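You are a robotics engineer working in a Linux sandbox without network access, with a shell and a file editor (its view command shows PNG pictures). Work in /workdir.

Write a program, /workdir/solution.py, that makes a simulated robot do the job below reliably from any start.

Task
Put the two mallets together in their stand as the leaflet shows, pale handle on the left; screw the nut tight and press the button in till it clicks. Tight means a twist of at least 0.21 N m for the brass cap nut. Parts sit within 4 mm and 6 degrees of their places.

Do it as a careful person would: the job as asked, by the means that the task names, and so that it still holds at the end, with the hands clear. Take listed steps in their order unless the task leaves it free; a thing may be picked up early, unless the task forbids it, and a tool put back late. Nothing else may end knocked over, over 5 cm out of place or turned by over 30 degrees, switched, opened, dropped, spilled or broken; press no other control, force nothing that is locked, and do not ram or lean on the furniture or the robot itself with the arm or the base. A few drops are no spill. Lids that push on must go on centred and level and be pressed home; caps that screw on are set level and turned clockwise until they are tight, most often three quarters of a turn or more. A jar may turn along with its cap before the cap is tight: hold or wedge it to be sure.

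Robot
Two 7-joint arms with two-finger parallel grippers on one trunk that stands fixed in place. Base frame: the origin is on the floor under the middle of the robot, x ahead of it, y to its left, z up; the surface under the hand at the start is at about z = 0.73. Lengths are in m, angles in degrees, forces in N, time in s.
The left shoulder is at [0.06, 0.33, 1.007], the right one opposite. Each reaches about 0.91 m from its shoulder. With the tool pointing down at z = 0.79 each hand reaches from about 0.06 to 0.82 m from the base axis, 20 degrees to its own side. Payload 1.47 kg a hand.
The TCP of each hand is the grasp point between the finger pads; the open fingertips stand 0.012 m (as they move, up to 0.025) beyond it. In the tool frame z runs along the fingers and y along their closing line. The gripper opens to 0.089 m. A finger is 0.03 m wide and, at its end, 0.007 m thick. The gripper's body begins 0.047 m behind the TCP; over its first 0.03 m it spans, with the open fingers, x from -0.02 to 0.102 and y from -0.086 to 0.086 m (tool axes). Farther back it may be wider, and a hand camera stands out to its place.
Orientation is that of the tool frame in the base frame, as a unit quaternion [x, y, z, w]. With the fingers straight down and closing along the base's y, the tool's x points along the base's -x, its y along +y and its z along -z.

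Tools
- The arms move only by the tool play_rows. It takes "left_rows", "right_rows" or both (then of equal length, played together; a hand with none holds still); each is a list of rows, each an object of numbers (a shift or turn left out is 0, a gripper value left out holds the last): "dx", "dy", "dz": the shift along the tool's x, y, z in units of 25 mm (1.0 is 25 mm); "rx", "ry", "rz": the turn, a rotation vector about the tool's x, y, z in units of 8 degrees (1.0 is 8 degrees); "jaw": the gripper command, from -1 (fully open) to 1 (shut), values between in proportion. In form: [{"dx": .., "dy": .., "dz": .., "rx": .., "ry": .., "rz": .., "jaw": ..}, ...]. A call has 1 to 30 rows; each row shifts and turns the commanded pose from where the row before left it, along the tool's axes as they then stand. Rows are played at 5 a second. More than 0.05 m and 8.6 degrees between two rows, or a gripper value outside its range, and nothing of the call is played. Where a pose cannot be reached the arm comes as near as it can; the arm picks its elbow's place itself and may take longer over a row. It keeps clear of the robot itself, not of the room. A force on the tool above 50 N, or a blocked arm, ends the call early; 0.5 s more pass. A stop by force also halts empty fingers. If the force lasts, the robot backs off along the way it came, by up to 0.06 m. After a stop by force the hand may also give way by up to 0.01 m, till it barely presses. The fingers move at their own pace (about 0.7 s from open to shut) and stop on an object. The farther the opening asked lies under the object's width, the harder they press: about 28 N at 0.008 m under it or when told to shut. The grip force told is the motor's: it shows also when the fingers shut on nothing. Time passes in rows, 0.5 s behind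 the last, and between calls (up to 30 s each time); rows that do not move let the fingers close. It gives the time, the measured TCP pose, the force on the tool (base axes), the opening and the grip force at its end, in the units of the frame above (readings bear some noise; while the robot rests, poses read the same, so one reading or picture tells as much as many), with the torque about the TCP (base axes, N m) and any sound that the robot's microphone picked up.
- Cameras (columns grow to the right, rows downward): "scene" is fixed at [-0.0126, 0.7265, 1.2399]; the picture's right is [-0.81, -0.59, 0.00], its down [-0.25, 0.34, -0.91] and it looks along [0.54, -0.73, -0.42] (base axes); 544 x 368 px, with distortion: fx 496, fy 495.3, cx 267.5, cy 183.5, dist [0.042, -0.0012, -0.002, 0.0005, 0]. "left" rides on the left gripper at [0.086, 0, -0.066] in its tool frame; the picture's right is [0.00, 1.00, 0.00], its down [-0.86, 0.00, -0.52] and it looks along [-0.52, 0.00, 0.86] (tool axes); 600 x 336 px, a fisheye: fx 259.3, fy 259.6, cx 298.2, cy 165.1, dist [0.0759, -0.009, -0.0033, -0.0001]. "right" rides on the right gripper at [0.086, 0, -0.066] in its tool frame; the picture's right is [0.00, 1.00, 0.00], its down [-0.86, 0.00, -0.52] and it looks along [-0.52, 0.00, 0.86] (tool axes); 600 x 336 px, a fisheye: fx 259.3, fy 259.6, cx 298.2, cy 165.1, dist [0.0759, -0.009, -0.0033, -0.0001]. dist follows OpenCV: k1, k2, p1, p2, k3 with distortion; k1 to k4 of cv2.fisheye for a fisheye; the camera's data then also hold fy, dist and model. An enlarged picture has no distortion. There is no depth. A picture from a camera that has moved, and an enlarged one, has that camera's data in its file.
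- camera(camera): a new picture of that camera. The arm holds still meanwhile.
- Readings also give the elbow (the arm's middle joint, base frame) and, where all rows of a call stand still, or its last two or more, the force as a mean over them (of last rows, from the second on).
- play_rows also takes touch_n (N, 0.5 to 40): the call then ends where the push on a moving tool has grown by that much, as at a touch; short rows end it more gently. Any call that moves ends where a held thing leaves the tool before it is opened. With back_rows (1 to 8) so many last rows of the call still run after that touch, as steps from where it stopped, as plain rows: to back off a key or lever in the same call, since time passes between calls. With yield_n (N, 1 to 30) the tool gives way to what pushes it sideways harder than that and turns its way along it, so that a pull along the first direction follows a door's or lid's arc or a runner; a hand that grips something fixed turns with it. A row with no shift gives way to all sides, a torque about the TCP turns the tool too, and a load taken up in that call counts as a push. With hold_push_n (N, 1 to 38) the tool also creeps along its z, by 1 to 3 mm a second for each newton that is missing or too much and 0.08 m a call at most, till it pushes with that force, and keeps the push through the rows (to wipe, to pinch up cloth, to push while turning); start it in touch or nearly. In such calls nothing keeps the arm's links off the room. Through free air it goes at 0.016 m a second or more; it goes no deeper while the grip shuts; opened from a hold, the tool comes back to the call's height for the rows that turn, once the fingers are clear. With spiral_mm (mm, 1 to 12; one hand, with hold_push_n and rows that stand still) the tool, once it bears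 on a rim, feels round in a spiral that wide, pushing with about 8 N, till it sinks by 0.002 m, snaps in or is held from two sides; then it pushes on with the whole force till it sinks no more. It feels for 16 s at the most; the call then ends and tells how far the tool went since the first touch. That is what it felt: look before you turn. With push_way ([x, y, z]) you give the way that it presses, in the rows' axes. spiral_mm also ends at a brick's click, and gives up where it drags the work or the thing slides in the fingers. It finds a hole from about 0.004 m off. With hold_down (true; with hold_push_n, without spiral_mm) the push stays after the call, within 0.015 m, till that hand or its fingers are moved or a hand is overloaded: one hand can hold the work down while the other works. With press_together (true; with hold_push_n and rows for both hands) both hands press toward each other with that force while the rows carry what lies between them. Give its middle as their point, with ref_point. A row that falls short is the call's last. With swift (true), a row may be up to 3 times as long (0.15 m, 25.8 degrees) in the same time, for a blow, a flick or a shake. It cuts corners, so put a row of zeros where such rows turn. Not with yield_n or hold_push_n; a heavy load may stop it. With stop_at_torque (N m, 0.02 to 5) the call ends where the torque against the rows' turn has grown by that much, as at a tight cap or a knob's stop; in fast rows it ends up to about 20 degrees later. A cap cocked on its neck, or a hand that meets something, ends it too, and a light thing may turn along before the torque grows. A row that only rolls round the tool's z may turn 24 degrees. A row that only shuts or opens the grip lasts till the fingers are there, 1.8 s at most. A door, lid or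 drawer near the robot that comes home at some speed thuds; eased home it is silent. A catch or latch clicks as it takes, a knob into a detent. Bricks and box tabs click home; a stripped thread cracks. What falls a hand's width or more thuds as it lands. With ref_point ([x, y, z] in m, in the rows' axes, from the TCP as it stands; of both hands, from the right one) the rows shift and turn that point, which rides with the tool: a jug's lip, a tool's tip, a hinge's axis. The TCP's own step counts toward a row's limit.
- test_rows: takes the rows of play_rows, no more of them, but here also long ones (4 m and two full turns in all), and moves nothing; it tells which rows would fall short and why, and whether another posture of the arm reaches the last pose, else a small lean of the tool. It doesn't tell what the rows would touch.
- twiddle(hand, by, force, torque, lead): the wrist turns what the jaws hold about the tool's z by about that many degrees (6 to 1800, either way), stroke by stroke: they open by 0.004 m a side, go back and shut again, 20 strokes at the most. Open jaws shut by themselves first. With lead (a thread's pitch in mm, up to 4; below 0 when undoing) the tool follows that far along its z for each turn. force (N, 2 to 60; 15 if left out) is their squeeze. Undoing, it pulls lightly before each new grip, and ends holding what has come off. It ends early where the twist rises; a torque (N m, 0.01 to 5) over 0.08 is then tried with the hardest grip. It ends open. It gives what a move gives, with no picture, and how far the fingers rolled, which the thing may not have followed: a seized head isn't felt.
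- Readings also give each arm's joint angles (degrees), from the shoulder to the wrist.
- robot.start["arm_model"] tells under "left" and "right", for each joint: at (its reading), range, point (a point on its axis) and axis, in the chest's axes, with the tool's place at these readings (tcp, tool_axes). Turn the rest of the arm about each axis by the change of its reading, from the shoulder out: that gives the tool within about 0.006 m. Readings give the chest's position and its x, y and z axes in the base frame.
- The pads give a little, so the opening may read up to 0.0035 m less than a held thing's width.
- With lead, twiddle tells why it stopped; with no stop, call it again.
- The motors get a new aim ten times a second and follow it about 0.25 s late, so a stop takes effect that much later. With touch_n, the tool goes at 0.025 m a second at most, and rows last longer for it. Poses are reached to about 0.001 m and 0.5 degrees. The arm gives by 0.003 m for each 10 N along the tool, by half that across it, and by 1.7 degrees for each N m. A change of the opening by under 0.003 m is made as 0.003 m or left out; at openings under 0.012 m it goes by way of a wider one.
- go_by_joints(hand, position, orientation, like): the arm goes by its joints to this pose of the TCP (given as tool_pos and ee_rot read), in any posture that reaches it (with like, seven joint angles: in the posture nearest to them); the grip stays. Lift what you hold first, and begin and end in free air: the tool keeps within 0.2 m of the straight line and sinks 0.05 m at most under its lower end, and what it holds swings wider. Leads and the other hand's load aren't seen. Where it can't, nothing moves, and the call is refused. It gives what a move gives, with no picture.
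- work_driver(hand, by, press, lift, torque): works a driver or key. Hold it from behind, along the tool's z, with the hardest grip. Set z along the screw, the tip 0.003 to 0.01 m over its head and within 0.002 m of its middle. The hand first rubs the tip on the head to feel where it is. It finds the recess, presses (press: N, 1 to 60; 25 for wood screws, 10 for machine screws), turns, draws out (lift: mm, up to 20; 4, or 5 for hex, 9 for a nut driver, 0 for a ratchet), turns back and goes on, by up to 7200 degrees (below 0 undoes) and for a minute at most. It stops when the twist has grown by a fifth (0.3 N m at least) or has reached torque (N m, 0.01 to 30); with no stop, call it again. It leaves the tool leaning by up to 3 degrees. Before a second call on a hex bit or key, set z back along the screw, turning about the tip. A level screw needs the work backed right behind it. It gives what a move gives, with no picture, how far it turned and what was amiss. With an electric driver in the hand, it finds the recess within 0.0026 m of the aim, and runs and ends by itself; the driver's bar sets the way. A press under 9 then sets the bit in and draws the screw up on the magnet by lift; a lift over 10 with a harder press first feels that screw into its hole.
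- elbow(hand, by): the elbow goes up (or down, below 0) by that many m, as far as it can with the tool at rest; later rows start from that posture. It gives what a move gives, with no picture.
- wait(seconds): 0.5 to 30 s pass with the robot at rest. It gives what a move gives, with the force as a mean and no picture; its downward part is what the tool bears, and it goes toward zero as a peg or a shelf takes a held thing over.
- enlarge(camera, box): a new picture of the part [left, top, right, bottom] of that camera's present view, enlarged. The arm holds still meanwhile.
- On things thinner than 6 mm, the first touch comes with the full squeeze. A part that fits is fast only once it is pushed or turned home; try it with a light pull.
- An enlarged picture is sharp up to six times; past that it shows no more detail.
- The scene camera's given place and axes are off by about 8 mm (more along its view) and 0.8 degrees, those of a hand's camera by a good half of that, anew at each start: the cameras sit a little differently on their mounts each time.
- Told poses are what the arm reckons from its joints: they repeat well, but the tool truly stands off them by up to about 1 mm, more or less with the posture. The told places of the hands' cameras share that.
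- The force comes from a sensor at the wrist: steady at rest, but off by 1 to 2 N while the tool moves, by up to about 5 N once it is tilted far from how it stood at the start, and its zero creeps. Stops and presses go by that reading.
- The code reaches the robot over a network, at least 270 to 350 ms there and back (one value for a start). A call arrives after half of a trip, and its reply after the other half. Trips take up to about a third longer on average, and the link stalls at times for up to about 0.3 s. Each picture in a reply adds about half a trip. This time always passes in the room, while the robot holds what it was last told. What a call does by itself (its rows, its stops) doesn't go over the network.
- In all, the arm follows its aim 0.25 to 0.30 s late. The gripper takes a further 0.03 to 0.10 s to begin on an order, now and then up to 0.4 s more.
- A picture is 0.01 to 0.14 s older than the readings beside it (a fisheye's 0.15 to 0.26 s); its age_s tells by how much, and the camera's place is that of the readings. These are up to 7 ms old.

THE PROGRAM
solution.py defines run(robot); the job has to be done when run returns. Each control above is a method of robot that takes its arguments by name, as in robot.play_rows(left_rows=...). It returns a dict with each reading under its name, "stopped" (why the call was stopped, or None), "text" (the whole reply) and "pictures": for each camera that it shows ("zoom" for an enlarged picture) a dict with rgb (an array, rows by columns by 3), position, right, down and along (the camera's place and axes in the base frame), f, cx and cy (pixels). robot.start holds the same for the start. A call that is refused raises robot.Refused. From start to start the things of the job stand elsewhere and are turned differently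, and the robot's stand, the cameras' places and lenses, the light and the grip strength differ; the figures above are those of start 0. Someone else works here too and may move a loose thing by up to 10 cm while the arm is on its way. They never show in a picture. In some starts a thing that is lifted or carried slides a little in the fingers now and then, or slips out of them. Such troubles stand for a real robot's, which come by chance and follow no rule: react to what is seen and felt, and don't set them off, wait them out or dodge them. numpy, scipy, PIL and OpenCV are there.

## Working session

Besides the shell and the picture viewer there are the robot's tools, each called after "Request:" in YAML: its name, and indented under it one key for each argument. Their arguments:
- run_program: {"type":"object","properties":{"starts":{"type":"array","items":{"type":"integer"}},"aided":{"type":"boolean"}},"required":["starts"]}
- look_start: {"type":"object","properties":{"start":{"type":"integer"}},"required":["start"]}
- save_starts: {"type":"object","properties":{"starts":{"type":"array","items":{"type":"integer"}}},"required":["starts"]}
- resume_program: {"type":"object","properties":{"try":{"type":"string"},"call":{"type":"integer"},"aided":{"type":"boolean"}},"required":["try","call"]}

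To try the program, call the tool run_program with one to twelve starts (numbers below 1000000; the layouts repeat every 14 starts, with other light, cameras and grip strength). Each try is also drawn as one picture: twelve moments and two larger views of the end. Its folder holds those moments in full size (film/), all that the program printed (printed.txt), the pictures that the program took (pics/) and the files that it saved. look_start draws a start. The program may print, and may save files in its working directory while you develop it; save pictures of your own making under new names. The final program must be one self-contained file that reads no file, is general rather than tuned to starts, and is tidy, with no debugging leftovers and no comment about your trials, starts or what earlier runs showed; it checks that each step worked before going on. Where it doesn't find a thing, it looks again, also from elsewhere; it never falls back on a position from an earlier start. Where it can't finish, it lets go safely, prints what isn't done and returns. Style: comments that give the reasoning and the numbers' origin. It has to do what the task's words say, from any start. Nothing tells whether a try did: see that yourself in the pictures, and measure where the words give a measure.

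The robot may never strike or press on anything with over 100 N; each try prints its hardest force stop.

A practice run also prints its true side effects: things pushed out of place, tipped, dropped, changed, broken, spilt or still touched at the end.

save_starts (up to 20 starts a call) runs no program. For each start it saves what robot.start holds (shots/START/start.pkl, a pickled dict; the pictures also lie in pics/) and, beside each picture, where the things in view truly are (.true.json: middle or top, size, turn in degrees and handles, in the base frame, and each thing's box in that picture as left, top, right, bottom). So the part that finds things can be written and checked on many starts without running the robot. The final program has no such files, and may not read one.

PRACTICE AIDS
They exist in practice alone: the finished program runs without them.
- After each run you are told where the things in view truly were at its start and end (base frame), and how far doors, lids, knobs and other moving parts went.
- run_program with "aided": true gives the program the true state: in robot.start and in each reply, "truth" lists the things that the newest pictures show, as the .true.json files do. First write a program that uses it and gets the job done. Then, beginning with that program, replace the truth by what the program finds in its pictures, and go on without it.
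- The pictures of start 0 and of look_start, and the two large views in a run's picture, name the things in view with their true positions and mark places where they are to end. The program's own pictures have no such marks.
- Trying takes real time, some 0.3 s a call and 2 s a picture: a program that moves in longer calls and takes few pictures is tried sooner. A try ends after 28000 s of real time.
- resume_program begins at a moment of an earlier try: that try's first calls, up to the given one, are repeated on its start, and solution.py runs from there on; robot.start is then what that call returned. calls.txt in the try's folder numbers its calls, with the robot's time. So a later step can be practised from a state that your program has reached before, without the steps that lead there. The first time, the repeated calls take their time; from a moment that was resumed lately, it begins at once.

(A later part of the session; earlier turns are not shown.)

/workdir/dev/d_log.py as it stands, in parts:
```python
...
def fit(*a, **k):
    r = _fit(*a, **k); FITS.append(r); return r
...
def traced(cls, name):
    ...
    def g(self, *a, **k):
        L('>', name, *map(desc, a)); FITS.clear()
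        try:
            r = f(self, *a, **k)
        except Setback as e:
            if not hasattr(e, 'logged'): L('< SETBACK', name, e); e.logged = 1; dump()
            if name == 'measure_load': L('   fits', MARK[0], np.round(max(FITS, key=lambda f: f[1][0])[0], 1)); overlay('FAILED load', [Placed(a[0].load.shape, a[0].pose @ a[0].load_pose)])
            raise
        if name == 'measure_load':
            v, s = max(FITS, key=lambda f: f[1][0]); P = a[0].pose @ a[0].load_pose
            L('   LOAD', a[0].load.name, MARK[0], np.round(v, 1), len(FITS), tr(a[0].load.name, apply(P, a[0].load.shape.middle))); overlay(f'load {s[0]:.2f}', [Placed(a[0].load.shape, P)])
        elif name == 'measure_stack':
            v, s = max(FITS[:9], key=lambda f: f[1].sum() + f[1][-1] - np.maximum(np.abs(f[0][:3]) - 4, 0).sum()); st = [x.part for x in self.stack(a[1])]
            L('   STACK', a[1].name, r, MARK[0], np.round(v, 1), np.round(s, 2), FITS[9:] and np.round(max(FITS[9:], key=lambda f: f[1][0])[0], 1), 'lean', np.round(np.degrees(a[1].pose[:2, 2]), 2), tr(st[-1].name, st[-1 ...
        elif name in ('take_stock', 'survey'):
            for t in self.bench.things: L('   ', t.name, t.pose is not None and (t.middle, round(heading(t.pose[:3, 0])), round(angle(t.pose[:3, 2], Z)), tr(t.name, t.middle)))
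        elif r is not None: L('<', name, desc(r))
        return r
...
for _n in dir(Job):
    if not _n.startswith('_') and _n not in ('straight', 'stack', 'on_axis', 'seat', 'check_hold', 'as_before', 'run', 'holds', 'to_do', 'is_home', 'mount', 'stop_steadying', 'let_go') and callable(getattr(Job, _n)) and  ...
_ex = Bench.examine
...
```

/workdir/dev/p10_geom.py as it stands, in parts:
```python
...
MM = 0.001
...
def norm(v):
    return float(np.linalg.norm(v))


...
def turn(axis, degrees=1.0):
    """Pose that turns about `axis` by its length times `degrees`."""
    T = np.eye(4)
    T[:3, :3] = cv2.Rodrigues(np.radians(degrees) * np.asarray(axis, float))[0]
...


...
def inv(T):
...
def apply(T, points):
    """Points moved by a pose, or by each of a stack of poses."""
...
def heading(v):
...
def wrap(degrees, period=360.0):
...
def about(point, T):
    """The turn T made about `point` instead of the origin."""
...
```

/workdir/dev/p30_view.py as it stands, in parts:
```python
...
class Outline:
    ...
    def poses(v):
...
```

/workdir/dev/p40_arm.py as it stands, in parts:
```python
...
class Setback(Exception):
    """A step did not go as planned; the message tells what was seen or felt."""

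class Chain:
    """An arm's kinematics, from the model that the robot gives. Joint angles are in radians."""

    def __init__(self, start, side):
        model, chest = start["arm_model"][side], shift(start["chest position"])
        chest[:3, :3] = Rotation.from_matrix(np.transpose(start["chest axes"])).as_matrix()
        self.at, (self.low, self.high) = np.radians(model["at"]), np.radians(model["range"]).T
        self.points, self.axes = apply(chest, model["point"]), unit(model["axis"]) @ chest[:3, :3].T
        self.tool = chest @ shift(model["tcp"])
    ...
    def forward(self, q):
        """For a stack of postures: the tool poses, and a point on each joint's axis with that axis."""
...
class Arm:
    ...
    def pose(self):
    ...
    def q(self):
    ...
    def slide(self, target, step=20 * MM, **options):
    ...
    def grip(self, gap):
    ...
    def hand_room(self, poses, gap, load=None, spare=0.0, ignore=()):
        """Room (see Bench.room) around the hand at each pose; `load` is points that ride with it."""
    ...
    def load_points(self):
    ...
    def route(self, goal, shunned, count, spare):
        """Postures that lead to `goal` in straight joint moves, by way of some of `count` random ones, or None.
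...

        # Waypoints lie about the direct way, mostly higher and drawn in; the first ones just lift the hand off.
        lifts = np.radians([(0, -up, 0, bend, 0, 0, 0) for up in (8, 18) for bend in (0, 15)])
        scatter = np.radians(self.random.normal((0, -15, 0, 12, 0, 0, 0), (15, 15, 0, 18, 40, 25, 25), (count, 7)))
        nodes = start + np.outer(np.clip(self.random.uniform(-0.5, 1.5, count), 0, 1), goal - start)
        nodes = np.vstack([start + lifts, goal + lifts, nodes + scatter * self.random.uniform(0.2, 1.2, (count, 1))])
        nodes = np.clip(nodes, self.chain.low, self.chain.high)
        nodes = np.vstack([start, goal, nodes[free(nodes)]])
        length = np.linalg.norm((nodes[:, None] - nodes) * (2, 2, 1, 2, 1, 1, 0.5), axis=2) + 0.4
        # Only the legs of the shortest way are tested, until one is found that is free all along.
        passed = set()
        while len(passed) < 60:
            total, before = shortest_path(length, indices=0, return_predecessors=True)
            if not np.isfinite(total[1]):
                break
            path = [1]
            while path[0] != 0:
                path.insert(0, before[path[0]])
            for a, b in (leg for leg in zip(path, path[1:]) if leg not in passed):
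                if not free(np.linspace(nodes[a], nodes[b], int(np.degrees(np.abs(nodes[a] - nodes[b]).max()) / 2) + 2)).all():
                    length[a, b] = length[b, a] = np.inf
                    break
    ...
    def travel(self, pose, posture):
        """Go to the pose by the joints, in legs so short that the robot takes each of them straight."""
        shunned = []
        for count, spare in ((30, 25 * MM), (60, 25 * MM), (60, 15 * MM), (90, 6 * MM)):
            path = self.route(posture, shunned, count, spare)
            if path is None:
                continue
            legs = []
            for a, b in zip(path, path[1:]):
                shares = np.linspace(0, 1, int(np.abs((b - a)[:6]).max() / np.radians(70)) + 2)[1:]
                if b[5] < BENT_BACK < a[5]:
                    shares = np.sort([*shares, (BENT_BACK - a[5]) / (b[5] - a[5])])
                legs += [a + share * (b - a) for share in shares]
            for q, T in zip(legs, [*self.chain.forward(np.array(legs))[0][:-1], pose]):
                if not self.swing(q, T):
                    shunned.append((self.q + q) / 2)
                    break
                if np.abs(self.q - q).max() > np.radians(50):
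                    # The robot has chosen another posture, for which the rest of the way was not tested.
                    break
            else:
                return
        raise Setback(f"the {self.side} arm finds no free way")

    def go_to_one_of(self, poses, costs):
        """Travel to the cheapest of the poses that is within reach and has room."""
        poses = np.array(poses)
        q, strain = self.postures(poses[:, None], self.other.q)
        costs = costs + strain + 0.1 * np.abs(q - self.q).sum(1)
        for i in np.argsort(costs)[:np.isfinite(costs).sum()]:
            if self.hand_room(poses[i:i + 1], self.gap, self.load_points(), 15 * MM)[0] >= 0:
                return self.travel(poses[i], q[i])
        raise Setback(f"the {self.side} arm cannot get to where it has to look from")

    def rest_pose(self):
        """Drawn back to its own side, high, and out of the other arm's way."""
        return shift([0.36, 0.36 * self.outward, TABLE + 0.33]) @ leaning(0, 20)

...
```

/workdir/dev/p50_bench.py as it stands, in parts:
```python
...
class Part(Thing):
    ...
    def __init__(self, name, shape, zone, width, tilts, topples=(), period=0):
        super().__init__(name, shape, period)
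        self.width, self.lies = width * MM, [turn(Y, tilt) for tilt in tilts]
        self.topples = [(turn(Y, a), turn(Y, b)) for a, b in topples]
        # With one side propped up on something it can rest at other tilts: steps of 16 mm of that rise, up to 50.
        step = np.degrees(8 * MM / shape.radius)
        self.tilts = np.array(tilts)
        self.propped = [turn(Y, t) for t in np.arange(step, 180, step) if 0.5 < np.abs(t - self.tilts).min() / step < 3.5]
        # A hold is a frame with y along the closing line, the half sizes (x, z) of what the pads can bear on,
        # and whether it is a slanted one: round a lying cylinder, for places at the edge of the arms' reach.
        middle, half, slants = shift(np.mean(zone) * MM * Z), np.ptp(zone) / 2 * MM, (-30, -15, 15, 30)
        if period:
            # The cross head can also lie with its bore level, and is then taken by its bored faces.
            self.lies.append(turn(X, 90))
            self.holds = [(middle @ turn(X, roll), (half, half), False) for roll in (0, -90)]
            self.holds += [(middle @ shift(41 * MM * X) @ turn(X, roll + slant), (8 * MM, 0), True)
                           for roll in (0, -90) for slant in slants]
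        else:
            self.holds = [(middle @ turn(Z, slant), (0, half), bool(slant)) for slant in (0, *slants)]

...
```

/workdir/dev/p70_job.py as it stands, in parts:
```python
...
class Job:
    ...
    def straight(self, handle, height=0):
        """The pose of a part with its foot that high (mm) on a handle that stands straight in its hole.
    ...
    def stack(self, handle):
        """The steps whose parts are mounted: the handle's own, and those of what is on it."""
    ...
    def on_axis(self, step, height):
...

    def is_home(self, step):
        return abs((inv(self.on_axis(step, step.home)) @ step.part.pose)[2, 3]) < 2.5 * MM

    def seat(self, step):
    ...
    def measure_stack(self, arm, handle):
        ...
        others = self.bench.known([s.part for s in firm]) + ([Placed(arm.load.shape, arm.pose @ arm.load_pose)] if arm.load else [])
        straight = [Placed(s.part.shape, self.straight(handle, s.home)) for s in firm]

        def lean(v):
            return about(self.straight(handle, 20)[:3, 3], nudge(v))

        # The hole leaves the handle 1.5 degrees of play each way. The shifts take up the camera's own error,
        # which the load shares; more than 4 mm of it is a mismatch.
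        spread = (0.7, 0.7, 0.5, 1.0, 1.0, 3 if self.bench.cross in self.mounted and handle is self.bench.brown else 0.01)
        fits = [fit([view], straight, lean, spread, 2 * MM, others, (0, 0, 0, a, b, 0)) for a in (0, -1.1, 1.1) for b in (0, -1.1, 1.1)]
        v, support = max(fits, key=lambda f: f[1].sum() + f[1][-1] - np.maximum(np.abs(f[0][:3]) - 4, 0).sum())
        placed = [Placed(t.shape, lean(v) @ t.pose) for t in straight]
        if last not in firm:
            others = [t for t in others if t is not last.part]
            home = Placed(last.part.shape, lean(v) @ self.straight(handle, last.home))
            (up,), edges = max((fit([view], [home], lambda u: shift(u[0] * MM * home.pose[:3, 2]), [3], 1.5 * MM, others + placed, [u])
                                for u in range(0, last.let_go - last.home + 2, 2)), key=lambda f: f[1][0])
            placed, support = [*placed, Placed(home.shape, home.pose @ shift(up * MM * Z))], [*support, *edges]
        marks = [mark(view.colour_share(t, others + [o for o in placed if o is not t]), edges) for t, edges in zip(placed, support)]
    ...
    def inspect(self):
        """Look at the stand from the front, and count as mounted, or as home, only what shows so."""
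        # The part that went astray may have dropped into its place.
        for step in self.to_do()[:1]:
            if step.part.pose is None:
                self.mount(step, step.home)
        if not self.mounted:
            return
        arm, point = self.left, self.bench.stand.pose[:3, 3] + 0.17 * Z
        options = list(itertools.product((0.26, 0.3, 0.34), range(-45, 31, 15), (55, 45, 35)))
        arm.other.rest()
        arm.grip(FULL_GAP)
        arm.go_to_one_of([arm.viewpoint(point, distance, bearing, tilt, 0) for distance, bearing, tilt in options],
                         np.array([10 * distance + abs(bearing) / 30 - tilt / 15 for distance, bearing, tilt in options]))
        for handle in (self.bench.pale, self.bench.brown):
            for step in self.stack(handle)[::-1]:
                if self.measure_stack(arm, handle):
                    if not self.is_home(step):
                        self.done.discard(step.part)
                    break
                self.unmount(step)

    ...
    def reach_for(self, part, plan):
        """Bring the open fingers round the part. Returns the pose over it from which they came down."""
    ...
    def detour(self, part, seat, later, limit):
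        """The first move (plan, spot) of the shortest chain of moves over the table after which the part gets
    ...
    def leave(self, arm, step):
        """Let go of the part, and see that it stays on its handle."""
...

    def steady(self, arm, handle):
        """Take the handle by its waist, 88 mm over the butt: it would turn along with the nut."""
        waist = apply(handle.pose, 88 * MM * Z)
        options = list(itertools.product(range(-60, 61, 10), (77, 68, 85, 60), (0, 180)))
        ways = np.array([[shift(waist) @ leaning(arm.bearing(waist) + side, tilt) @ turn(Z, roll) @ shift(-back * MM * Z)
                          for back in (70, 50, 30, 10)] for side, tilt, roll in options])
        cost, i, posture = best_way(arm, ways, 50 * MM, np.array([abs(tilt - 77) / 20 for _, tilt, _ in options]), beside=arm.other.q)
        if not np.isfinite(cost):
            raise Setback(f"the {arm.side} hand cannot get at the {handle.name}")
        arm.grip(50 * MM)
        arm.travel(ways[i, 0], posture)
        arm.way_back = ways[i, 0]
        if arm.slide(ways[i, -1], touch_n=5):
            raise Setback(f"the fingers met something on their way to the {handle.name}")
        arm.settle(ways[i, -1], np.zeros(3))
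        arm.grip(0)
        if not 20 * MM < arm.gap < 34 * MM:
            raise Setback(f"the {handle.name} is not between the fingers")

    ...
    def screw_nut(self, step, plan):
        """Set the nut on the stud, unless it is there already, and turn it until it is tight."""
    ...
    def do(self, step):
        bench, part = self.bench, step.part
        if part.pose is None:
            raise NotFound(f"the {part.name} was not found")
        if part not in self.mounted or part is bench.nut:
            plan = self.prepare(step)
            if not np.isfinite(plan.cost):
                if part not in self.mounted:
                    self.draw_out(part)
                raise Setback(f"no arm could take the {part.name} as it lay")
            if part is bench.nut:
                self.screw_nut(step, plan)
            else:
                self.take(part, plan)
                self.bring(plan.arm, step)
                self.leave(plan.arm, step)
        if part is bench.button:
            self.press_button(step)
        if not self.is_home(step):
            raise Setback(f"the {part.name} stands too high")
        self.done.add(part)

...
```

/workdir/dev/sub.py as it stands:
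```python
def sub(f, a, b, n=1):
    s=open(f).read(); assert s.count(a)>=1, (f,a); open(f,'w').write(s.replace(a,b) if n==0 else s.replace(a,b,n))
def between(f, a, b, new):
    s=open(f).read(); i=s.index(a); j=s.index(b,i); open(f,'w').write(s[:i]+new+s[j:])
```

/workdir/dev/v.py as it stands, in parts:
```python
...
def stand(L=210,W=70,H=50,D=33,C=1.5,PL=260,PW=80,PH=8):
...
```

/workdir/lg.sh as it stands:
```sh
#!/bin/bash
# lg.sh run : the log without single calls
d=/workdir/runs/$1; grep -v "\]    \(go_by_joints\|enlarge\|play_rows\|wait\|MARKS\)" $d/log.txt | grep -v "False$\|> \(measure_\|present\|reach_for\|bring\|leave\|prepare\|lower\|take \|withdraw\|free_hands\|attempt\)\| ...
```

```bash
cd /workdir/dev; rm -rf /tmp/dev_bak4; mkdir /tmp/dev_bak4; cp p*.py d_*.py /tmp/dev_bak4; cat > /tmp/e.py <<'E'
from sub import *
f='p50_bench.py'
sub(f,'''        step = np.degrees(8 * MM / shape.radius)
        self.tilts = np.array(tilts)
        self.propped = [turn(Y, t) for t in np.arange(step, 180, step) if 0.5 < np.abs(t - self.tilts).min() / step < 3.5]
''','''        # A part that stands the same either way up has no tilts beyond 90 degrees.
        step, self.tilts = np.degrees(8 * MM / shape.radius), np.array(tilts)
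        self.propped = [turn(Y, t) for t in np.arange(step, 90 if tilts == [0, 90] else 180, step)
                        if 0.5 < np.abs(t - self.tilts).min() / step < 3.5]
''')
f='p40_arm.py'
sub(f,'''class Chain:''','''class NoWay(Setback):
    """An arm cannot get to where it should go; it has touched nothing."""


class Chain:''')
sub(f,'''        length = np.linalg.norm((nodes[:, None] - nodes) * (2, 2, 1, 2, 1, 1, 0.5), axis=2) + 0.4
''','''        length = np.linalg.norm((nodes[:, None] - nodes) * (2, 2, 1, 2, 1, 1, 0.5), axis=2) + 0.4
        if self.load:
            # A load is carried no higher than it need be: 0.1 m too high counts as a radian of detour.
            heights = self.chain.forward(nodes)[0][:, 2, 3]
            length += 10 * np.maximum(heights - heights[:2].max(), 0)
''')
sub(f,'''            path = self.route(posture, shunned, count, spare)
''','''            path = self.route(posture, shunned, count * (2 if self.load else 1), spare)
''')
sub(f,'''        raise Setback(f"the {self.side} arm finds no free way")''','''        raise NoWay(f"the {self.side} arm finds no free way")''')
between(f,'''        for i in np.argsort(costs)[:np.isfinite(costs).sum()]:''','''    def rest_pose''','''        roomy = (i for i in np.argsort(costs)[:np.isfinite(costs).sum()]
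                 if self.hand_room(poses[i:i + 1], self.gap, self.load_points(), 15 * MM)[0] >= 0)
        for i in itertools.islice(roomy, 3):
            with contextlib.suppress(NoWay):
                return self.travel(poses[i], q[i])
        raise NoWay(f"the {self.side} arm cannot get to where it should wait or look from")

''')
f='p70_job.py'
sub(f,'''    def is_home(self, step):
        return abs((inv(self.on_axis(step, step.home)) @ step.part.pose)[2, 3]) < 2.5 * MM
''','''    def askew(self, step):
        """The turn (degrees) of the cross head out of the stand's line, if it is over 4 of the 6 allowed; else 0."""
        yaw = wrap(heading(step.part.pose[:3, 0]) - heading(self.straight(step.handle)[:3, 0]), 180)
        return yaw if step.part is self.bench.cross and abs(yaw) > 4 else 0

    def is_home(self, step):
        return abs((inv(self.on_axis(step, step.home)) @ step.part.pose)[2, 3]) < 2.5 * MM and not self.askew(step)
''')
sub(f,'''        spread = (0.7, 0.7, 0.5, 1.0, 1.0, 3 if self.bench.cross in self.mounted and handle is self.bench.brown else 0.01)
        fits = [fit([view], straight, lean, spread, 2 * MM, others, (0, 0, 0, a, b, 0)) for a in (0, -1.1, 1.1) for b in (0, -1.1, 1.1)]
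''','''        crossed = any(s.part is self.bench.cross for s in firm)
        starts = [(0, 0, 0, a, b, 0) for a in (0, -1.1, 1.1) for b in (0, -1.1, 1.1)]
        starts += [(0, 0, 0, 0, 0, yaw) for yaw in range(-88, 90, 8) if crossed and not arm.load]
        fits = [fit([view], straight, lean, (0.7, 0.7, 0.5, 1, 1, 3 if crossed else 0.01), 2 * MM, others, s) for s in starts]
''')
sub(f,'''                    if not self.is_home(step):
                        self.done.discard(step.part)
                    break
''','''                    self.done -= {s.part for s in self.stack(handle) if not self.is_home(s)}
                    break
''')
sub(f,'''    def steady(self, arm, handle):''','''    def straighten(self, step, plan):
        """Turn the cross head on its handle until it lies along the stand."""
        arm = plan.arm
        self.reach_for(step.part, plan)
        arm.grip(0)
        arm.slide(about(step.part.middle, turn(Z, -self.askew(step))) @ arm.pose)
        self.leave(arm, step)

    def steady(self, arm, handle):''')
sub(f,'''        if part not in self.mounted or part is bench.nut:
            plan''','''        if part not in self.mounted or part is bench.nut or self.askew(step):
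            plan''')
sub(f,'''                self.screw_nut(step, plan)
            else:''','''                self.screw_nut(step, plan)
            elif part in self.mounted:
                self.straighten(step, plan)
            else:''')
sub(f,'''raise Setback(f"the {part.name} stands too high")''','''raise Setback(f"the {part.name} does not sit as it should")''')
f='d_log.py'
sub(f,"""v, s = max(FITS[:9], key""","""N = [f for f in FITS if len(f[0]) == 6]; ONE = [f for f in FITS if len(f[0]) == 1]; v, s = max(N, key""")
sub(f,"""FITS[9:] and np.round(max(FITS[9:], key""","""ONE and np.round(max(ONE, key""")
sub(f,"'is_home', ","'is_home', 'askew', ")
E
PYTHONPATH=. python3 /tmp/e.py; cat > d_skew.py <<'E'

# ---- development: put the cross head down turned, to exercise straighten
_leave = Job.leave; SK = []
def _lv(self, arm, step):
    if step.part is self.bench.cross and not SK:
        SK.append(1); arm.slide(about(apply(arm.pose @ arm.load_pose, np.zeros(3)), turn(Z, 17)) @ arm.pose)
    return _leave(self, arm, step)
Job.leave = _lv
E
../mk.sh d_log.py d_skew.py; cat t12.py | head -30; (OMP_NUM_THREADS=1 timeout 560 python3 t12.py 0 3 6 9 2>&1 | cut -c1-260)
```

```text
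from off import *
for L in map(int,sys.argv[1:]):
    d,cams,views,b=cached(L); t0=time.time(); tr=layout(L); over=[views[i] for i in (0,1,5,6)]
    b.find_leaflet(over); b.find(b.block,over); line=[f'L{L}']
    F=[]; ad=b.adopt
    def adopt(found): F.extend(found); ad(found)
    b.adopt=adopt; b.find_parts(b.parts,over,[]); b.map_clutter(over)
    for t in b.parts:
        c=[np.array(x['centre']) for x in tr if (NAMES.get(x['name']) and getattr(b,NAMES[x['name']]) is t) or (x['name']=='brass ferrule' and t in b.ferrules)]
        err=lambda T:min(norm(apply(T,t.shape.middle)-k) for k in c)*1000
        m=max([f[0] for f in F if f[2] is t and f[1] is t.pose],default=0); w=max([f[0] for f in F if f[2] is t and err(f[1])>25],default=0)
        line.append(f'{t.name.split()[0][:5]} {m:.2f}({w:.2f})/{err(t.pose) if t.pose is not None else -1:.1f}')
    print(' '.join(line),f'{time.time()-t0:.0f}s',flush=True)
    h=(b.clutter<0).sum(2)[10:-10,10:-10]; im=np.dstack([b.bare*70,b.bare*70+0*h,np.where(h>0,np.clip(100+h*10,0,255),0)]).astype(np.uint8)[::-1,::-1]
    cv2.imwrite(f'/tmp/cl{L}.png',cv2.resize(im,None,fx=2.5,fy=2.5,interpolation=cv2.INTER_NEAREST))
    if len(sys.argv)==2: montage([draw(v,b.things) for v in over],'/workdir/m.png',2)
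L0 pale 1.53(0.00)/0.8 brown 1.61(0.00)/0.9 first 1.50(0.84)/0.8 secon 1.48(0.84)/0.7 dark 1.37(0.00)/0.7 cap 1.49(1.14)/1.2 cross 1.41(0.65)/1.1 butto 1.49(0.53)/2.1 23s
L3 pale 1.46(0.77)/1.9 brown 1.52(0.83)/2.0 first 1.37(0.88)/1.2 secon 1.34(0.88)/1.3 dark 1.40(0.00)/1.3 cap 1.53(1.07)/1.8 cross 1.33(0.66)/0.5 butto 1.69(0.64)/1.1 20s
L6 pale 1.40(0.78)/1.3 brown 1.36(0.00)/2.5 first 1.19(0.99)/1.2 secon 1.12(0.99)/1.7 dark 1.40(0.00)/0.8 cap 1.61(0.95)/1.3 cross 1.49(0.60)/1.0 butto 1.27(0.50)/1.7 21s
L9 pale 1.61(0.93)/1.1 brown 1.57(0.81)/1.2 first 1.53(0.88)/0.7 secon 1.53(0.88)/0.8 dark 1.36(0.00)/0.3 cap 1.55(1.16)/0.9 cross 1.45(0.58)/0.6 butto 1.55(0.51)/0.9 18s
```

Request:
run_program:
  starts: [28,30]
  aided: true

```text
start 28: the program ran to its end; ended at 890 s after 335 calls; force stops 0; side effects: none; picture: runs/029_start28/film.png
truly, at the start (base frame, m): pale studded handle middle [0.548, 0.295, 0.758], turned -116.0 degrees; brass ferrule middle [0.52, -0.163, 0.757], turned -85.0 degrees; dark tapered head middle [0.509, -0.011, 0.767], turned -11.0 degrees; brown bored handle middle [0.562, 0.366, 0.758], turned -116.0 degrees; brass ferrule middle [0.525, -0.213, 0.757], turned -85.0 degrees; pale cross head middle [0.691, -0.347, 0.753], turned -173.0 degrees; brass cap nut middle [0.529, -0.26, 0.758], turned -85.0 degrees; dark wooden button middle [0.452, -0.213, 0.742], turned 68.0 degrees; fittings block middle [0.527, -0.235, 0.74], turned -85.0 degrees; handle cradle middle [0.528, 0.344, 0.741], turned -116.0 degrees; mallet leaflet middle [0.792, -0.021, 0.863], turned -96.0 degrees
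truly, at the end (base frame, m): pale studded handle middle [0.625, 0.13, 0.847], turned -38.0 degrees; brass ferrule middle [0.625, 0.13, 0.865], turned -179.0 degrees; dark tapered head middle [0.625, 0.13, 0.909], turned -108.0 degrees; brown bored handle middle [0.625, 0.01, 0.828], turned -44.0 degrees; brass ferrule middle [0.625, 0.01, 0.865], turned -83.0 degrees; pale cross head middle [0.625, 0.01, 0.895], turned -90.0 degrees; brass cap nut middle [0.625, 0.13, 0.955], turned -80.0 degrees; dark wooden button middle [0.625, 0.01, 0.918], turned 68.0 degrees; handle cradle middle [0.528, 0.344, 0.741], turned -116.0 degrees; pale segment middle [0.475, -0.519, 0.741], turned -80.0 degrees; fittings block middle [0.527, -0.235, 0.74], turned -85.0 degrees; pale segment middle [0.547, -0.519, 0.741], turned -82.0 degrees; pale segment middle [0.475, -0.597, 0.741], turned -106.0 degrees; red segment middle [0.547, -0.597, 0.741], turned -115.0 degrees
Setback: the cross head does not sit as it should.
Both mallets stand assembled; the nut is tight, the button in.
calls 335 time 889.7 cpu 192

start 30: the program ran to its end; ended at 1284 s after 476 calls; force stops 1, the hardest at 69 N; side effects: none; picture: runs/029_start30/film.png
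truly, at the start (base frame, m): pale studded handle middle [0.67, 0.266, 0.758], turned -106.0 degrees; brass ferrule middle [0.599, -0.17, 0.757], turned -82.0 degrees; dark tapered head middle [0.612, 0.005, 0.767], turned -70.0 degrees; brown bored handle middle [0.671, 0.339, 0.758], turned -106.0 degrees; brass ferrule middle [0.606, -0.22, 0.757], turned -82.0 degrees; pale cross head middle [0.746, -0.287, 0.753], turned -54.0 degrees; brass cap nut middle [0.612, -0.267, 0.758], turned -82.0 degrees; dark wooden button middle [0.536, -0.437, 0.742], turned -2.0 degrees; fittings block middle [0.609, -0.242, 0.74], turned -82.0 degrees; pale segment middle [0.597, -0.569, 0.741], turned -82.0 degrees; pale segment middle [0.525, -0.569, 0.741], turned -80.0 degrees; red segment middle [0.597, -0.647, 0.741], turned -115.0 degrees; pale segment middle [0.525, -0.647, 0.741], turned -106.0 degrees
truly, at the end (base frame, m): pale studded handle middle [0.675, 0.08, 0.847], turned -132.0 degrees; brass ferrule middle [0.642, -0.043, 0.787], turned -76.0 degrees; dark tapered head middle [0.612, 0.005, 0.767], turned -70.0 degrees; brown bored handle middle [0.675, -0.04, 0.828], turned -121.0 degrees; brass ferrule middle [0.675, 0.079, 0.865], turned 27.0 degrees; pale cross head middle [0.746, -0.287, 0.753], turned -54.0 degrees; brass cap nut middle [0.612, -0.267, 0.758], turned -82.0 degrees; dark wooden button middle [0.536, -0.437, 0.742], turned -2.0 degrees; pale segment middle [0.525, -0.569, 0.741], turned -80.0 degrees; fittings block middle [0.609, -0.242, 0.74], turned -82.0 degrees; handle cradle middle [0.642, 0.311, 0.741], turned -106.0 degrees; pale segment middle [0.597, -0.569, 0.741], turned -82.0 degrees
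Setback: the brown handle slipped out of the fingers.
Setback: the left arm was stopped in row 6 (left hand): the force on the tool passed its limit at 69 N (the readings are from after the stop); the commanded pose is now the measured one.
Setback: the second ferrule slipped out of the fingers.
Setback: the second ferrule slipped out of the fingers.
Setback: no fingertips reach the second ferrule.
Setback: no fingertips reach the second ferrule.
Setback: no fingertips reach the second ferrule.
Setback: no fingertips reach the second ferrule.
Setback: no fingertips reach the second ferrule.
Setback: no fingertips reach the second ferrule.
Setback: no fingertips reach the second ferrule.
Setback: no fingertips reach the second ferrule.
Setback: no fingertips reach the second ferrule.
Setback: no fingertips reach the second ferrule.
Not done: second ferrule, dark head, cap nut, cross head, button.
calls 476 time 1283.7 cpu 573
```

```bash
cd /workdir; ./lg.sh 029_start30 190 | grep -v "^\[[0-9]* [0-9]*s\] *\(pale handle\|brown handle\|first fer\|dark head\|cap nut\|cross head\|button\|fittings\)" | head -90
```

```text
[0 0s] > survey
[27 52s] > take_stock
[38 74s] second ferrule (([ 0.5986, -0.1706, 0.7568]), 0, 0, ' err [-0.4 -0.6 -0.2] tilt 0')
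[38 74s] < prepare plan(1.26 left tilt 15 at [-12.9 -0. 52.4])
[38 74s] < prepare plan(2.35 right tilt 15 at [-6. -0. 28.8])
[38 74s] < prepare plan(2.26 right tilt 15 at [-10.5 -0. 36.1])
[38 74s] > do pale handle
[38 74s] < prepare plan(1.61 left tilt 0 at [-148. -0. 17.4])
[41 106s] EXAMINE pale handle mark 1.59 (c0.79 e0.80) moved [ 0. 0.2 -0.1] err [ 0.6 -0.1 -0.6] tilt 90
[45 114s] ROUTE left [ 6. 43. 0. 77. -0. 60. -9.] [ 6. 49. 0. 112. -40. -75. 12.] 60 0.025 4 3.1s
[51 125s] LOAD pale handle mark 1.24 (c0.62 e0.62) [-6.2 -1. -0.4 0. 0.1 0.3] 55 err [ 1.1 0.2 -0. ] tilt 0
[53 129s] LOAD pale handle mark 1.23 (c0.62 e0.61) [1.3 0.8 0.5 0. 0.1 0. ] 55 err [0.9 0.4 0.1] tilt 0
[60 141s] < lower 0.0009
[63 144s] STACK pale handle True mark 1.38 (c0.77 e0.62) [ 0.9 0.9 0.2 -0. -0.4 -0. ] [0.62] [] lean [-0.39 -0.01] err [ 1.5 0.5 -0.2] tilt 0
[63 144s] > do brown handle
[63 144s] < prepare plan(1.39 left tilt 0 at [-148. -0. 17.4])
[67 153s] EXAMINE brown handle mark 1.56 (c0.75 e0.81) moved [-0.1 0.3 -0.1] err [ 0.8 -0.2 -0.5] tilt 90
[75 165s] EVENT play_rows left [0.7269 0.3223 0.8341] None stopped in row 4 (left hand): the held thing left the tool; the comman
[75 165s] < SETBACK take the brown handle slipped out of the fingers
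[77 168s] > inspect
[83 178s] STACK pale handle True mark 1.32 (c0.72 e0.61) [ 0.1 0.5 -0.1 0.3 -0.3 -0. ] [0.61] [] lean [-0.33 -0.33] err [ 0.8 -0.4 -0.5] tilt 0
[84 178s] STACK brown handle False mark 0.20 (c0.05 e0.20) [-0.1 0. 0. -0.8 0.1 0. ] [0.2] [] lean [-0.04 -0.05] err [ 1.8 -379.4 69.5] tilt 90
[84 178s] > unmount brown handle
[84 178s] > take_stock
[98 206s] second ferrule (([ 0.6057, -0.22 , 0.757 ]), 0, 0, ' err [-0.3 -0. -0. ] tilt 0')
[98 206s] > do brown handle
[98 206s] < prepare plan(1.40 left tilt 0 at [-148. -0. 17.4])
[102 234s] EXAMINE brown handle mark 1.55 (c0.75 e0.80) moved [-0.8 0.3 0.1] err [ 0.7 -0.1 -0.3] tilt 90
[110 247s] ROUTE left [ 0. 48. 0. 69. -1. 63. -16.] [ 32. 50. -0. 109. 2. -69. -0.] 60 0.025 4 8.0s
[115 268s] ROUTE left [ 85. 85. -77. 112. 13. -64. 61.] [ 32. 50. -0. 109. 2. -69. -0.] 120 0.015 4 4.7s
[117 277s] < SETBACK present the left arm was stopped in row 6 (left hand): the force on the tool passed its limit at 69 N (the readings are from after the stop); the commanded pose is now t
[119 280s] > put_back left
[123 290s] > put_here left
[126 296s] > inspect
[132 308s] STACK pale handle True mark 1.34 (c0.72 e0.62) [ 0.4 -0.2 0. 0.2 -0.2 -0. ] [0.62] [] lean [-0.26 -0.29] err [ 0.2 0. -0.3] tilt 0
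[133 308s] STACK brown handle False mark 0.19 (c0.05 e0.20) [-0.5 -0.7 -0.4 -1.6 -1.4 -0. ] [0.2] [] lean [-0.04 -0.05] err [ 1.8 -380.4 69.5] tilt 90
[133 308s] > unmount brown handle
[133 308s] > take_stock
[147 336s] second ferrule (([ 0.5987, -0.1707, 0.7569]), 0, 0, ' err [-0.3 -0.7 -0.1] tilt 0')
[147 336s] > do brown handle
[147 336s] < prepare plan(1.39 left tilt 0 at [-148. -0. 17.4])
[150 360s] EXAMINE brown handle mark 1.57 (c0.76 e0.81) moved [-0.3 -0.2 0. ] err [ 0.8 -0.8 -0.5] tilt 90
[158 372s] ROUTE left [ 1. 48. -1. 69. 1. 64. -17.] [ 32. 50. -0. 109. 2. -69. -0.] 60 0.025 4 7.2s
[164 388s] LOAD brown handle mark 1.18 (c0.61 e0.57) [-2.3 -0.9 0.2 0. 1. 0.7] 55 err [ 0.4 -0. 0. ] tilt 1
[171 401s] < lower 0.0007
[174 404s] STACK brown handle True mark 1.26 (c0.67 e0.60) [ 0.4 0.4 0.1 0.2 -0.1 -0. ] [0.6] [] lean [-0.11 -0.25] err [ 0.1 -0.3 -0.4] tilt 0
[174 404s] > do first ferrule
[174 404s] < prepare plan(3.67 right tilt 45 at [-16.9 -0. 26.9])
[181 424s] EXAMINE first ferrule mark 1.42 (c0.56 e0.90) moved [ 0. 0.1 -0. ] err [-0.5 -0.1 -0.2] tilt 0
[192 443s] LOAD first ferrule mark 1.53 (c0.66 e0.88) [-0.5 0.1 -0.5 -0.1 0.4 -0.1] 1 err [ 0.2 -0.1 -0.6] tilt 1
[193 443s] STACK pale handle True mark 1.38 (c0.82 e0.58) [-0.3 -0.8 -0.2 -0.1 -0.1 0. ] [0.58] [] lean [-0.1 0.01] err [-0.2 -0.1 -0.6] tilt 0
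[200 458s] < lower 0.0001
[203 463s] STACK pale handle True mark 1.50 (c0.75 e0.75) [-0.4 -0.8 0.2 -0.2 -0.1 -0. ] [0.71 0.75] [] lean [-0.1 0.11] err [-0.4 -0. -0.2] tilt 0
[203 463s] > do second ferrule
[203 463s] < prepare plan(2.22 right tilt 15 at [-9.8 -0. 28.7])
[206 470s] EXAMINE second ferrule mark 1.54 (c0.79 e0.76) moved [-0. -0. -0.3] err [-0.3 -0.7 -0.4] tilt 0
[214 483s] EVENT play_rows right [ 0.6007 -0.1702 0.8406] None stopped in row 4 (right hand): the held thing left the tool; the comma
[214 483s] < SETBACK take the second ferrule slipped out of the fingers
[216 486s] > inspect
[224 500s] STACK pale handle True mark 1.29 (c0.57 e0.73) [ 0.6 0.4 -0.5 0.3 -0.1 0. ] [0.65 0.73] [] lean [-0.12 -0.38] err [ 0.5 0.3 -0.8] tilt 0
[225 500s] STACK brown handle False mark 0.00 (c0.00 e0.28) [-3.7 0.9 -0.7 0.5 1.2 0. ] [0.48 0.28] [] lean [-0.11 -0.25] err [ 0. -119.4 -0.4] tilt 0
[225 500s] > unmount second ferrule
[226 500s] STACK brown handle True mark 1.25 (c0.63 e0.63) [ 0.1 -0.2 -0.2 0.1 -0.3 -0. ] [0.63] [] lean [-0.36 -0.19] err [-0.5 -0.8 -0.7] tilt 0
[226 500s] > take_stock
[243 531s] second ferrule (([ 0.5976, -0.1714, 0.757 ]), 0, 0, ' err [ 0.6 -0.4 -0. ] tilt 0')
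[243 531s] > do second ferrule
[243 531s] < prepare plan(2.26 right tilt 15 at [-10.8 -0. 28.7])
[248 564s] EXAMINE second ferrule mark 1.54 (c0.78 e0.76) moved [-0.6 0.1 -0.2] err [ 0. -0.3 -0.2] tilt 0
[254 576s] EVENT go_by_joints right [ 0.6387 -0.0482 0.9602] thud stopped (right hand): the held thing left the tool; the commanded pose
[254 576s] < SETBACK present the second ferrule slipped out of the fingers
[256 579s] > inspect
[264 594s] STACK pale handle True mark 1.29 (c0.57 e0.73) [ 0.8 0.1 -0.2 0.3 -0.1 0. ] [0.65 0.73] [] lean [-0.17 -0.39] err [ 0.7 0. -0.6] tilt 0
[265 594s] STACK brown handle False mark 0.00 (c0.00 e0.29) [-2.8 1.4 -1.8 0.7 1.4 0. ] [0.46 0.29] [] lean [-0.36 -0.19] err [32.2 2.1 77.3] tilt 0
[265 594s] > unmount second ferrule
[266 594s] STACK brown handle True mark 1.26 (c0.62 e0.64) [ 0.1 0.5 -0.2 0.2 -0.3 0. ] [0.64] [] lean [-0.34 -0.2 ] err [-0.5 -0.1 -0.6] tilt 0
[266 594s] > take_stock
[281 624s] second ferrule (([ 0.6422, -0.0429, 0.787 ]), 0, 0, ' err [ 0.2 0.1 -0. ] tilt 0')
[281 624s] > do second ferrule
[281 624s] > detour second ferrule seat(second ferrule [ 0.6743 -0.0402 0.8574]) <class 'contextlib.nullcontext'> inf
[281 624s] < prepare plan(inf None tilt False at False)
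[281 624s] > draw_out second ferrule
[281 624s] > touch second ferrule [-0.029 -0.0078 0. ]
[281 624s] < SETBACK touch no fingertips reach the second ferrule
[282 656s] > inspect
[287 665s] STACK pale handle True mark 1.28 (c0.57 e0.72) [ 0.6 -0. -0.2 0.3 -0.1 -0. ] [0.64 0.72] [] lean [-0.15 -0.37] err [ 0.5 -0.1 -0.5] tilt 0
[288 665s] STACK brown handle True mark 1.25 (c0.63 e0.63) [ 0.1 0.3 -0.1 0.1 -0.3 -0. ] [0.63] [] lean [-0.32 -0.17] err [-0.5 -0.3 -0.6] tilt 0
[288 665s] > take_stock
[303 695s] second ferrule (([ 0.642 , -0.0428, 0.7869]), 0, 0, ' err [-0. 0.2 -0.1] tilt 0')
[303 695s] > do second ferrule
[303 695s] > detour second ferrule seat(second ferrule [ 0.6743 -0.0404 0.8574]) <class 'contextlib.nullcontext'> inf
```

View /workdir/runs/029_start30/film.png

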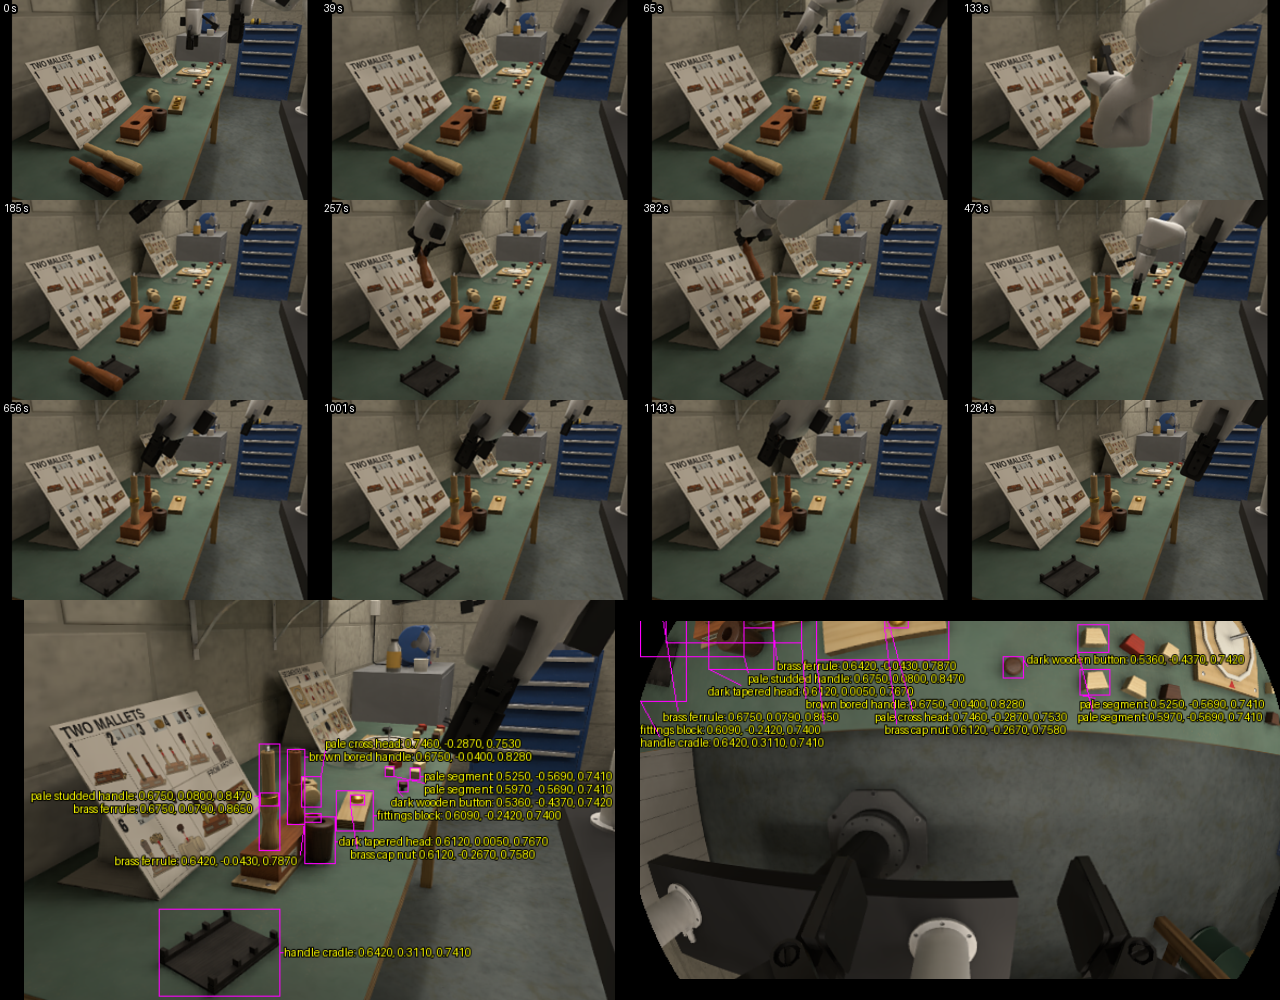

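```bash
cd /workdir; sed -n '/^\[109 /,/^\[127 /p' runs/029_start30/log.txt | sed 's/  */ /g' | cut -c1-260; sed -n '/^\[157 /,/^\[164 /p' runs/029_start30/log.txt | sed 's/  */ /g' | cut -c1-200; grep -n "^ *11[0-8]" runs/029_start30/calls.txt | cut -c1-300
```

```text
[109 245s cpu75] play_rows left {'left_rows': 1} [0.7299 0.3221 0.7747] F [0.4, -0.1, -0.3] M [0.04, 0.04, 0.01] gap 0.0216 26.9 
[110 247s cpu75] play_rows left {'left_rows': 4} [0.7288 0.3211 0.8342] F [0.3, -0.3, -1.2] M [0.03, 0.02, -0.01] gap 0.0216 27.1 
[110 247s cpu75] > bring left brown handle
[110 247s cpu75] > present left seat(brown handle [ 0.6748 -0.0404 0.7375])
[110 247s cpu83] ROUTE left [ 0. 48. 0. 69. -1. 63. -16.] [ 32. 50. -0. 109. 2. -69. -0.] 60 0.025 4 8.0s
[111 257s cpu83] go_by_joints left {} [0.7808 0.085 1.0229] (array([ 19., 35., 1., 73., -9., 38., -20.]),) F [-1.1, 0.5, -1.0] M [-0.09, -0.19, -0.03] gap 0.0216 27.2 
[112 259s cpu83] go_by_joints left {} [ 0.7744 -0.0187 1.0137] (array([ 25., 39., -0., 90., -7., -15., -8.]),) F [-2.7, 2.0, 0.5] M [-0.06, -0.02, -0.09] gap 0.0216 26.6 
[113 262s cpu83] go_by_joints left {} [ 0.7025 -0.0369 1.029 ] (array([ 74., 78., -82., 103., -4., -57., 74.]), 'DEVIATES', array([ 30., 42., -0., 104., -0., -55., -4.])) F [-3.0, 3.1, 0.0] M [0.06, 0.09, -0.19] gap 0.0216 27.2 
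[114 265s cpu85] play_rows left {'left_rows': 4} [ 0.6782 -0.0845 1.0332] F [-3.1, 2.8, 0.6] M [0.12, 0.09, 0.01] gap 0.0216 26.8 
[115 268s cpu85] play_rows left {'left_rows': 11} [ 0.6272 -0.078 0.9843] F [-2.8, 2.9, 0.4] M [0.13, 0.17, -0.12] gap 0.0216 26.7 
[115 268s cpu90] ROUTE left [ 85. 85. -77. 112. 13. -64. 61.] [ 32. 50. -0. 109. 2. -69. -0.] 120 0.015 4 4.7s
[116 275s cpu90] play_rows left {'left_rows': 6} [0.6327 0.0444 1.0151] F [-2.8, 4.2, 0.0] M [0.28, 0.25, -0.37] gap 0.0216 27.1 
[117 277s cpu90] play_rows left {'left_rows': 18} [0.6612 0.0633 0.9617] F [-7.0, 0.6, 3.3] M [0.21, 0.16, -0.31] gap 0.0216 26.9 stopped in row 6 (left hand): the force on the tool passed its limit at 69 N (the readings are from after the 
[117 277s cpu90] < SETBACK present the left arm was stopped in row 6 (left hand): the force on the tool passed its limit at 69 N (the readings are from after the stop); the commanded pose is now the measured one
[117 277s cpu90] > attempt
[117 277s cpu90] > free_hands
[118 279s cpu90] wait right {'seconds': 1} [ 0.36 -0.3595 1.0605] F [0.1, 0.2, 0.3] M [-0.03, 0.04, -0.01] gap 0.0887 0.1 
[118 279s cpu90] > withdraw left
[119 280s cpu90] play_rows left {'left_rows': 5} [0.6626 0.0653 1.0408] F [-2.9, 3.2, 0.4] M [0.18, 0.24, -0.32] gap 0.0216 27.0 
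[119 280s cpu90] > withdraw right
[119 280s cpu90] > put_back left
[120 285s cpu92] go_by_joints left {} [0.7883 0.4123 1.0357] (array([ 26., 42., -25., 96., 56., -37., 13.]),) F [-1.7, 2.7, -0.8] M [-0.04, -0.02, -0.43] gap 0.0216 27.4 
[121 287s cpu92] go_by_joints left {} [0.8366 0.3062 0.9107] (array([ 13., 43., -12., 84., 32., 11., 1.]),) F [-1.1, 1.1, -0.7] M [-0.1, -0.16, -0.1] gap 0.0216 26.5 
[122 289s cpu92] go_by_joints left {} [0.7364 0.3022 0.8581] (array([ -0., 44., 0., 72., 10., 60., -12.]),) F [0.2, -0.7, -1.0] M [0.1, -0.03, -0.01] gap 0.0216 27.0 
[123 290s cpu92] go_by_joints left {} [0.7298 0.3209 0.8228] (array([ 1., 49., 0., 69., -0., 62., -16.]),) F [1.0, -0.6, -0.7] M [0.05, 0.08, 0.01] gap 0.0216 27.2 
[123 290s cpu92] > put_here left
[124 293s cpu92] play_rows left {'left_rows': 19, 'touch_n': 4} [0.7294 0.3217 0.7744] F [0.7, -0.4, 0.1] M [0.08, 0.08, 0.0] gap 0.0216 27.0 stopped in row 12 (left hand): the force on the tool changed by as much as was asked; the commanded pose now l 
[125 295s cpu92] play_rows left {'left_rows': 1} [0.7294 0.3217 0.7744] F [0.7, -0.6, -0.4] M [0.1, 0.1, 0.0] gap 0.0355 0.0 
[126 296s cpu92] play_rows left {'left_rows': 3} [0.7289 0.322 0.8224] F [0.6, -0.6, -0.4] M [0.08, 0.08, -0.01] gap 0.0355 0.1 
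[126 296s cpu92] > inspect
[127 298s cpu92] play_rows left {'left_rows': 1} [0.7287 0.3216 0.8229] F [0.4, -0.5, -0.7] M [0.06, 0.05, 0.0] gap 0.0887 0.1 
[157 370s cpu117] play_rows left {'left_rows': 1} [0.729 0.3219 0.7746] F [0.4, -0.1, -0.4] M [-0.01, 0.04, 0.04] gap 0.0216 26.4 
[158 372s cpu117] play_rows left {'left_rows': 4} [0.7295 0.3222 0.8351] F [0.5, -0.5, -0.8] M [0.05, 0.02, 0.0] gap 0.0216 26.6 
[158 372s cpu117] > bring left brown handle
[158 372s cpu117] > present left seat(brown handle [ 0.6748 -0.0404 0.7375])
[158 372s cpu124] ROUTE left [ 1. 48. -1. 69. 1. 64. -17.] [ 32. 50. -0. 109. 2. -69. -0.] 60 0.025 4 7.2s
[159 382s cpu124] go_by_joints left {} [0.8017 0.0263 1.0524] (array([ 23., 36., 0., 81., 20., 7., -19.]),) F [-2.2, 1.5, 0.0] M [-0.1, -0.14, -0.06] gap 0.0216 26.9 
[160 384s cpu124] go_by_joints left {} [ 0.761 -0.0229 1.0065] (array([ 30., 43., -0., 94., 12., -34., -17.]),) F [-2.5, 2.1, -0.1] M [-0.04, -0.01, -0.16] gap 0.0216 27.0 
[161 385s cpu124] go_by_joints left {} [ 0.7055 -0.0508 0.9925] (array([ 33., 46., 1., 100., 8., -55., -17.]),) F [-3.2, 3.3, 0.6] M [0.07, 0.16, -0.24] gap 0.0216 27.1 
[162 386s cpu124] play_rows left {'left_rows': 3} [ 0.6324 -0.0686 0.9829] F [-3.6, 3.3, 0.5] M [0.18, 0.23, -0.14] gap 0.0216 27.0 
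[163 388s cpu124] play_rows left {'left_rows': 3} [ 0.6595 -0.0319 0.9393] F [-2.7, 2.8, 0.6] M [0.11, 0.15, -0.15] gap 0.0216 27.2 
[163 388s cpu124] > measure_load left
[164 388s cpu124] enlarge left {'box': [158, 86, 452, 336]}
110:110 246.9 s play_rows
111:111 256.8 s go_by_joints
112:112 259.1 s go_by_joints
113:113 262.0 s go_by_joints
114:114 265.1 s play_rows
115:115 268.2 s play_rows
116:116 274.9 s play_rows
117:117 276.8 s play_rows
118:118 278.6 s wait
```

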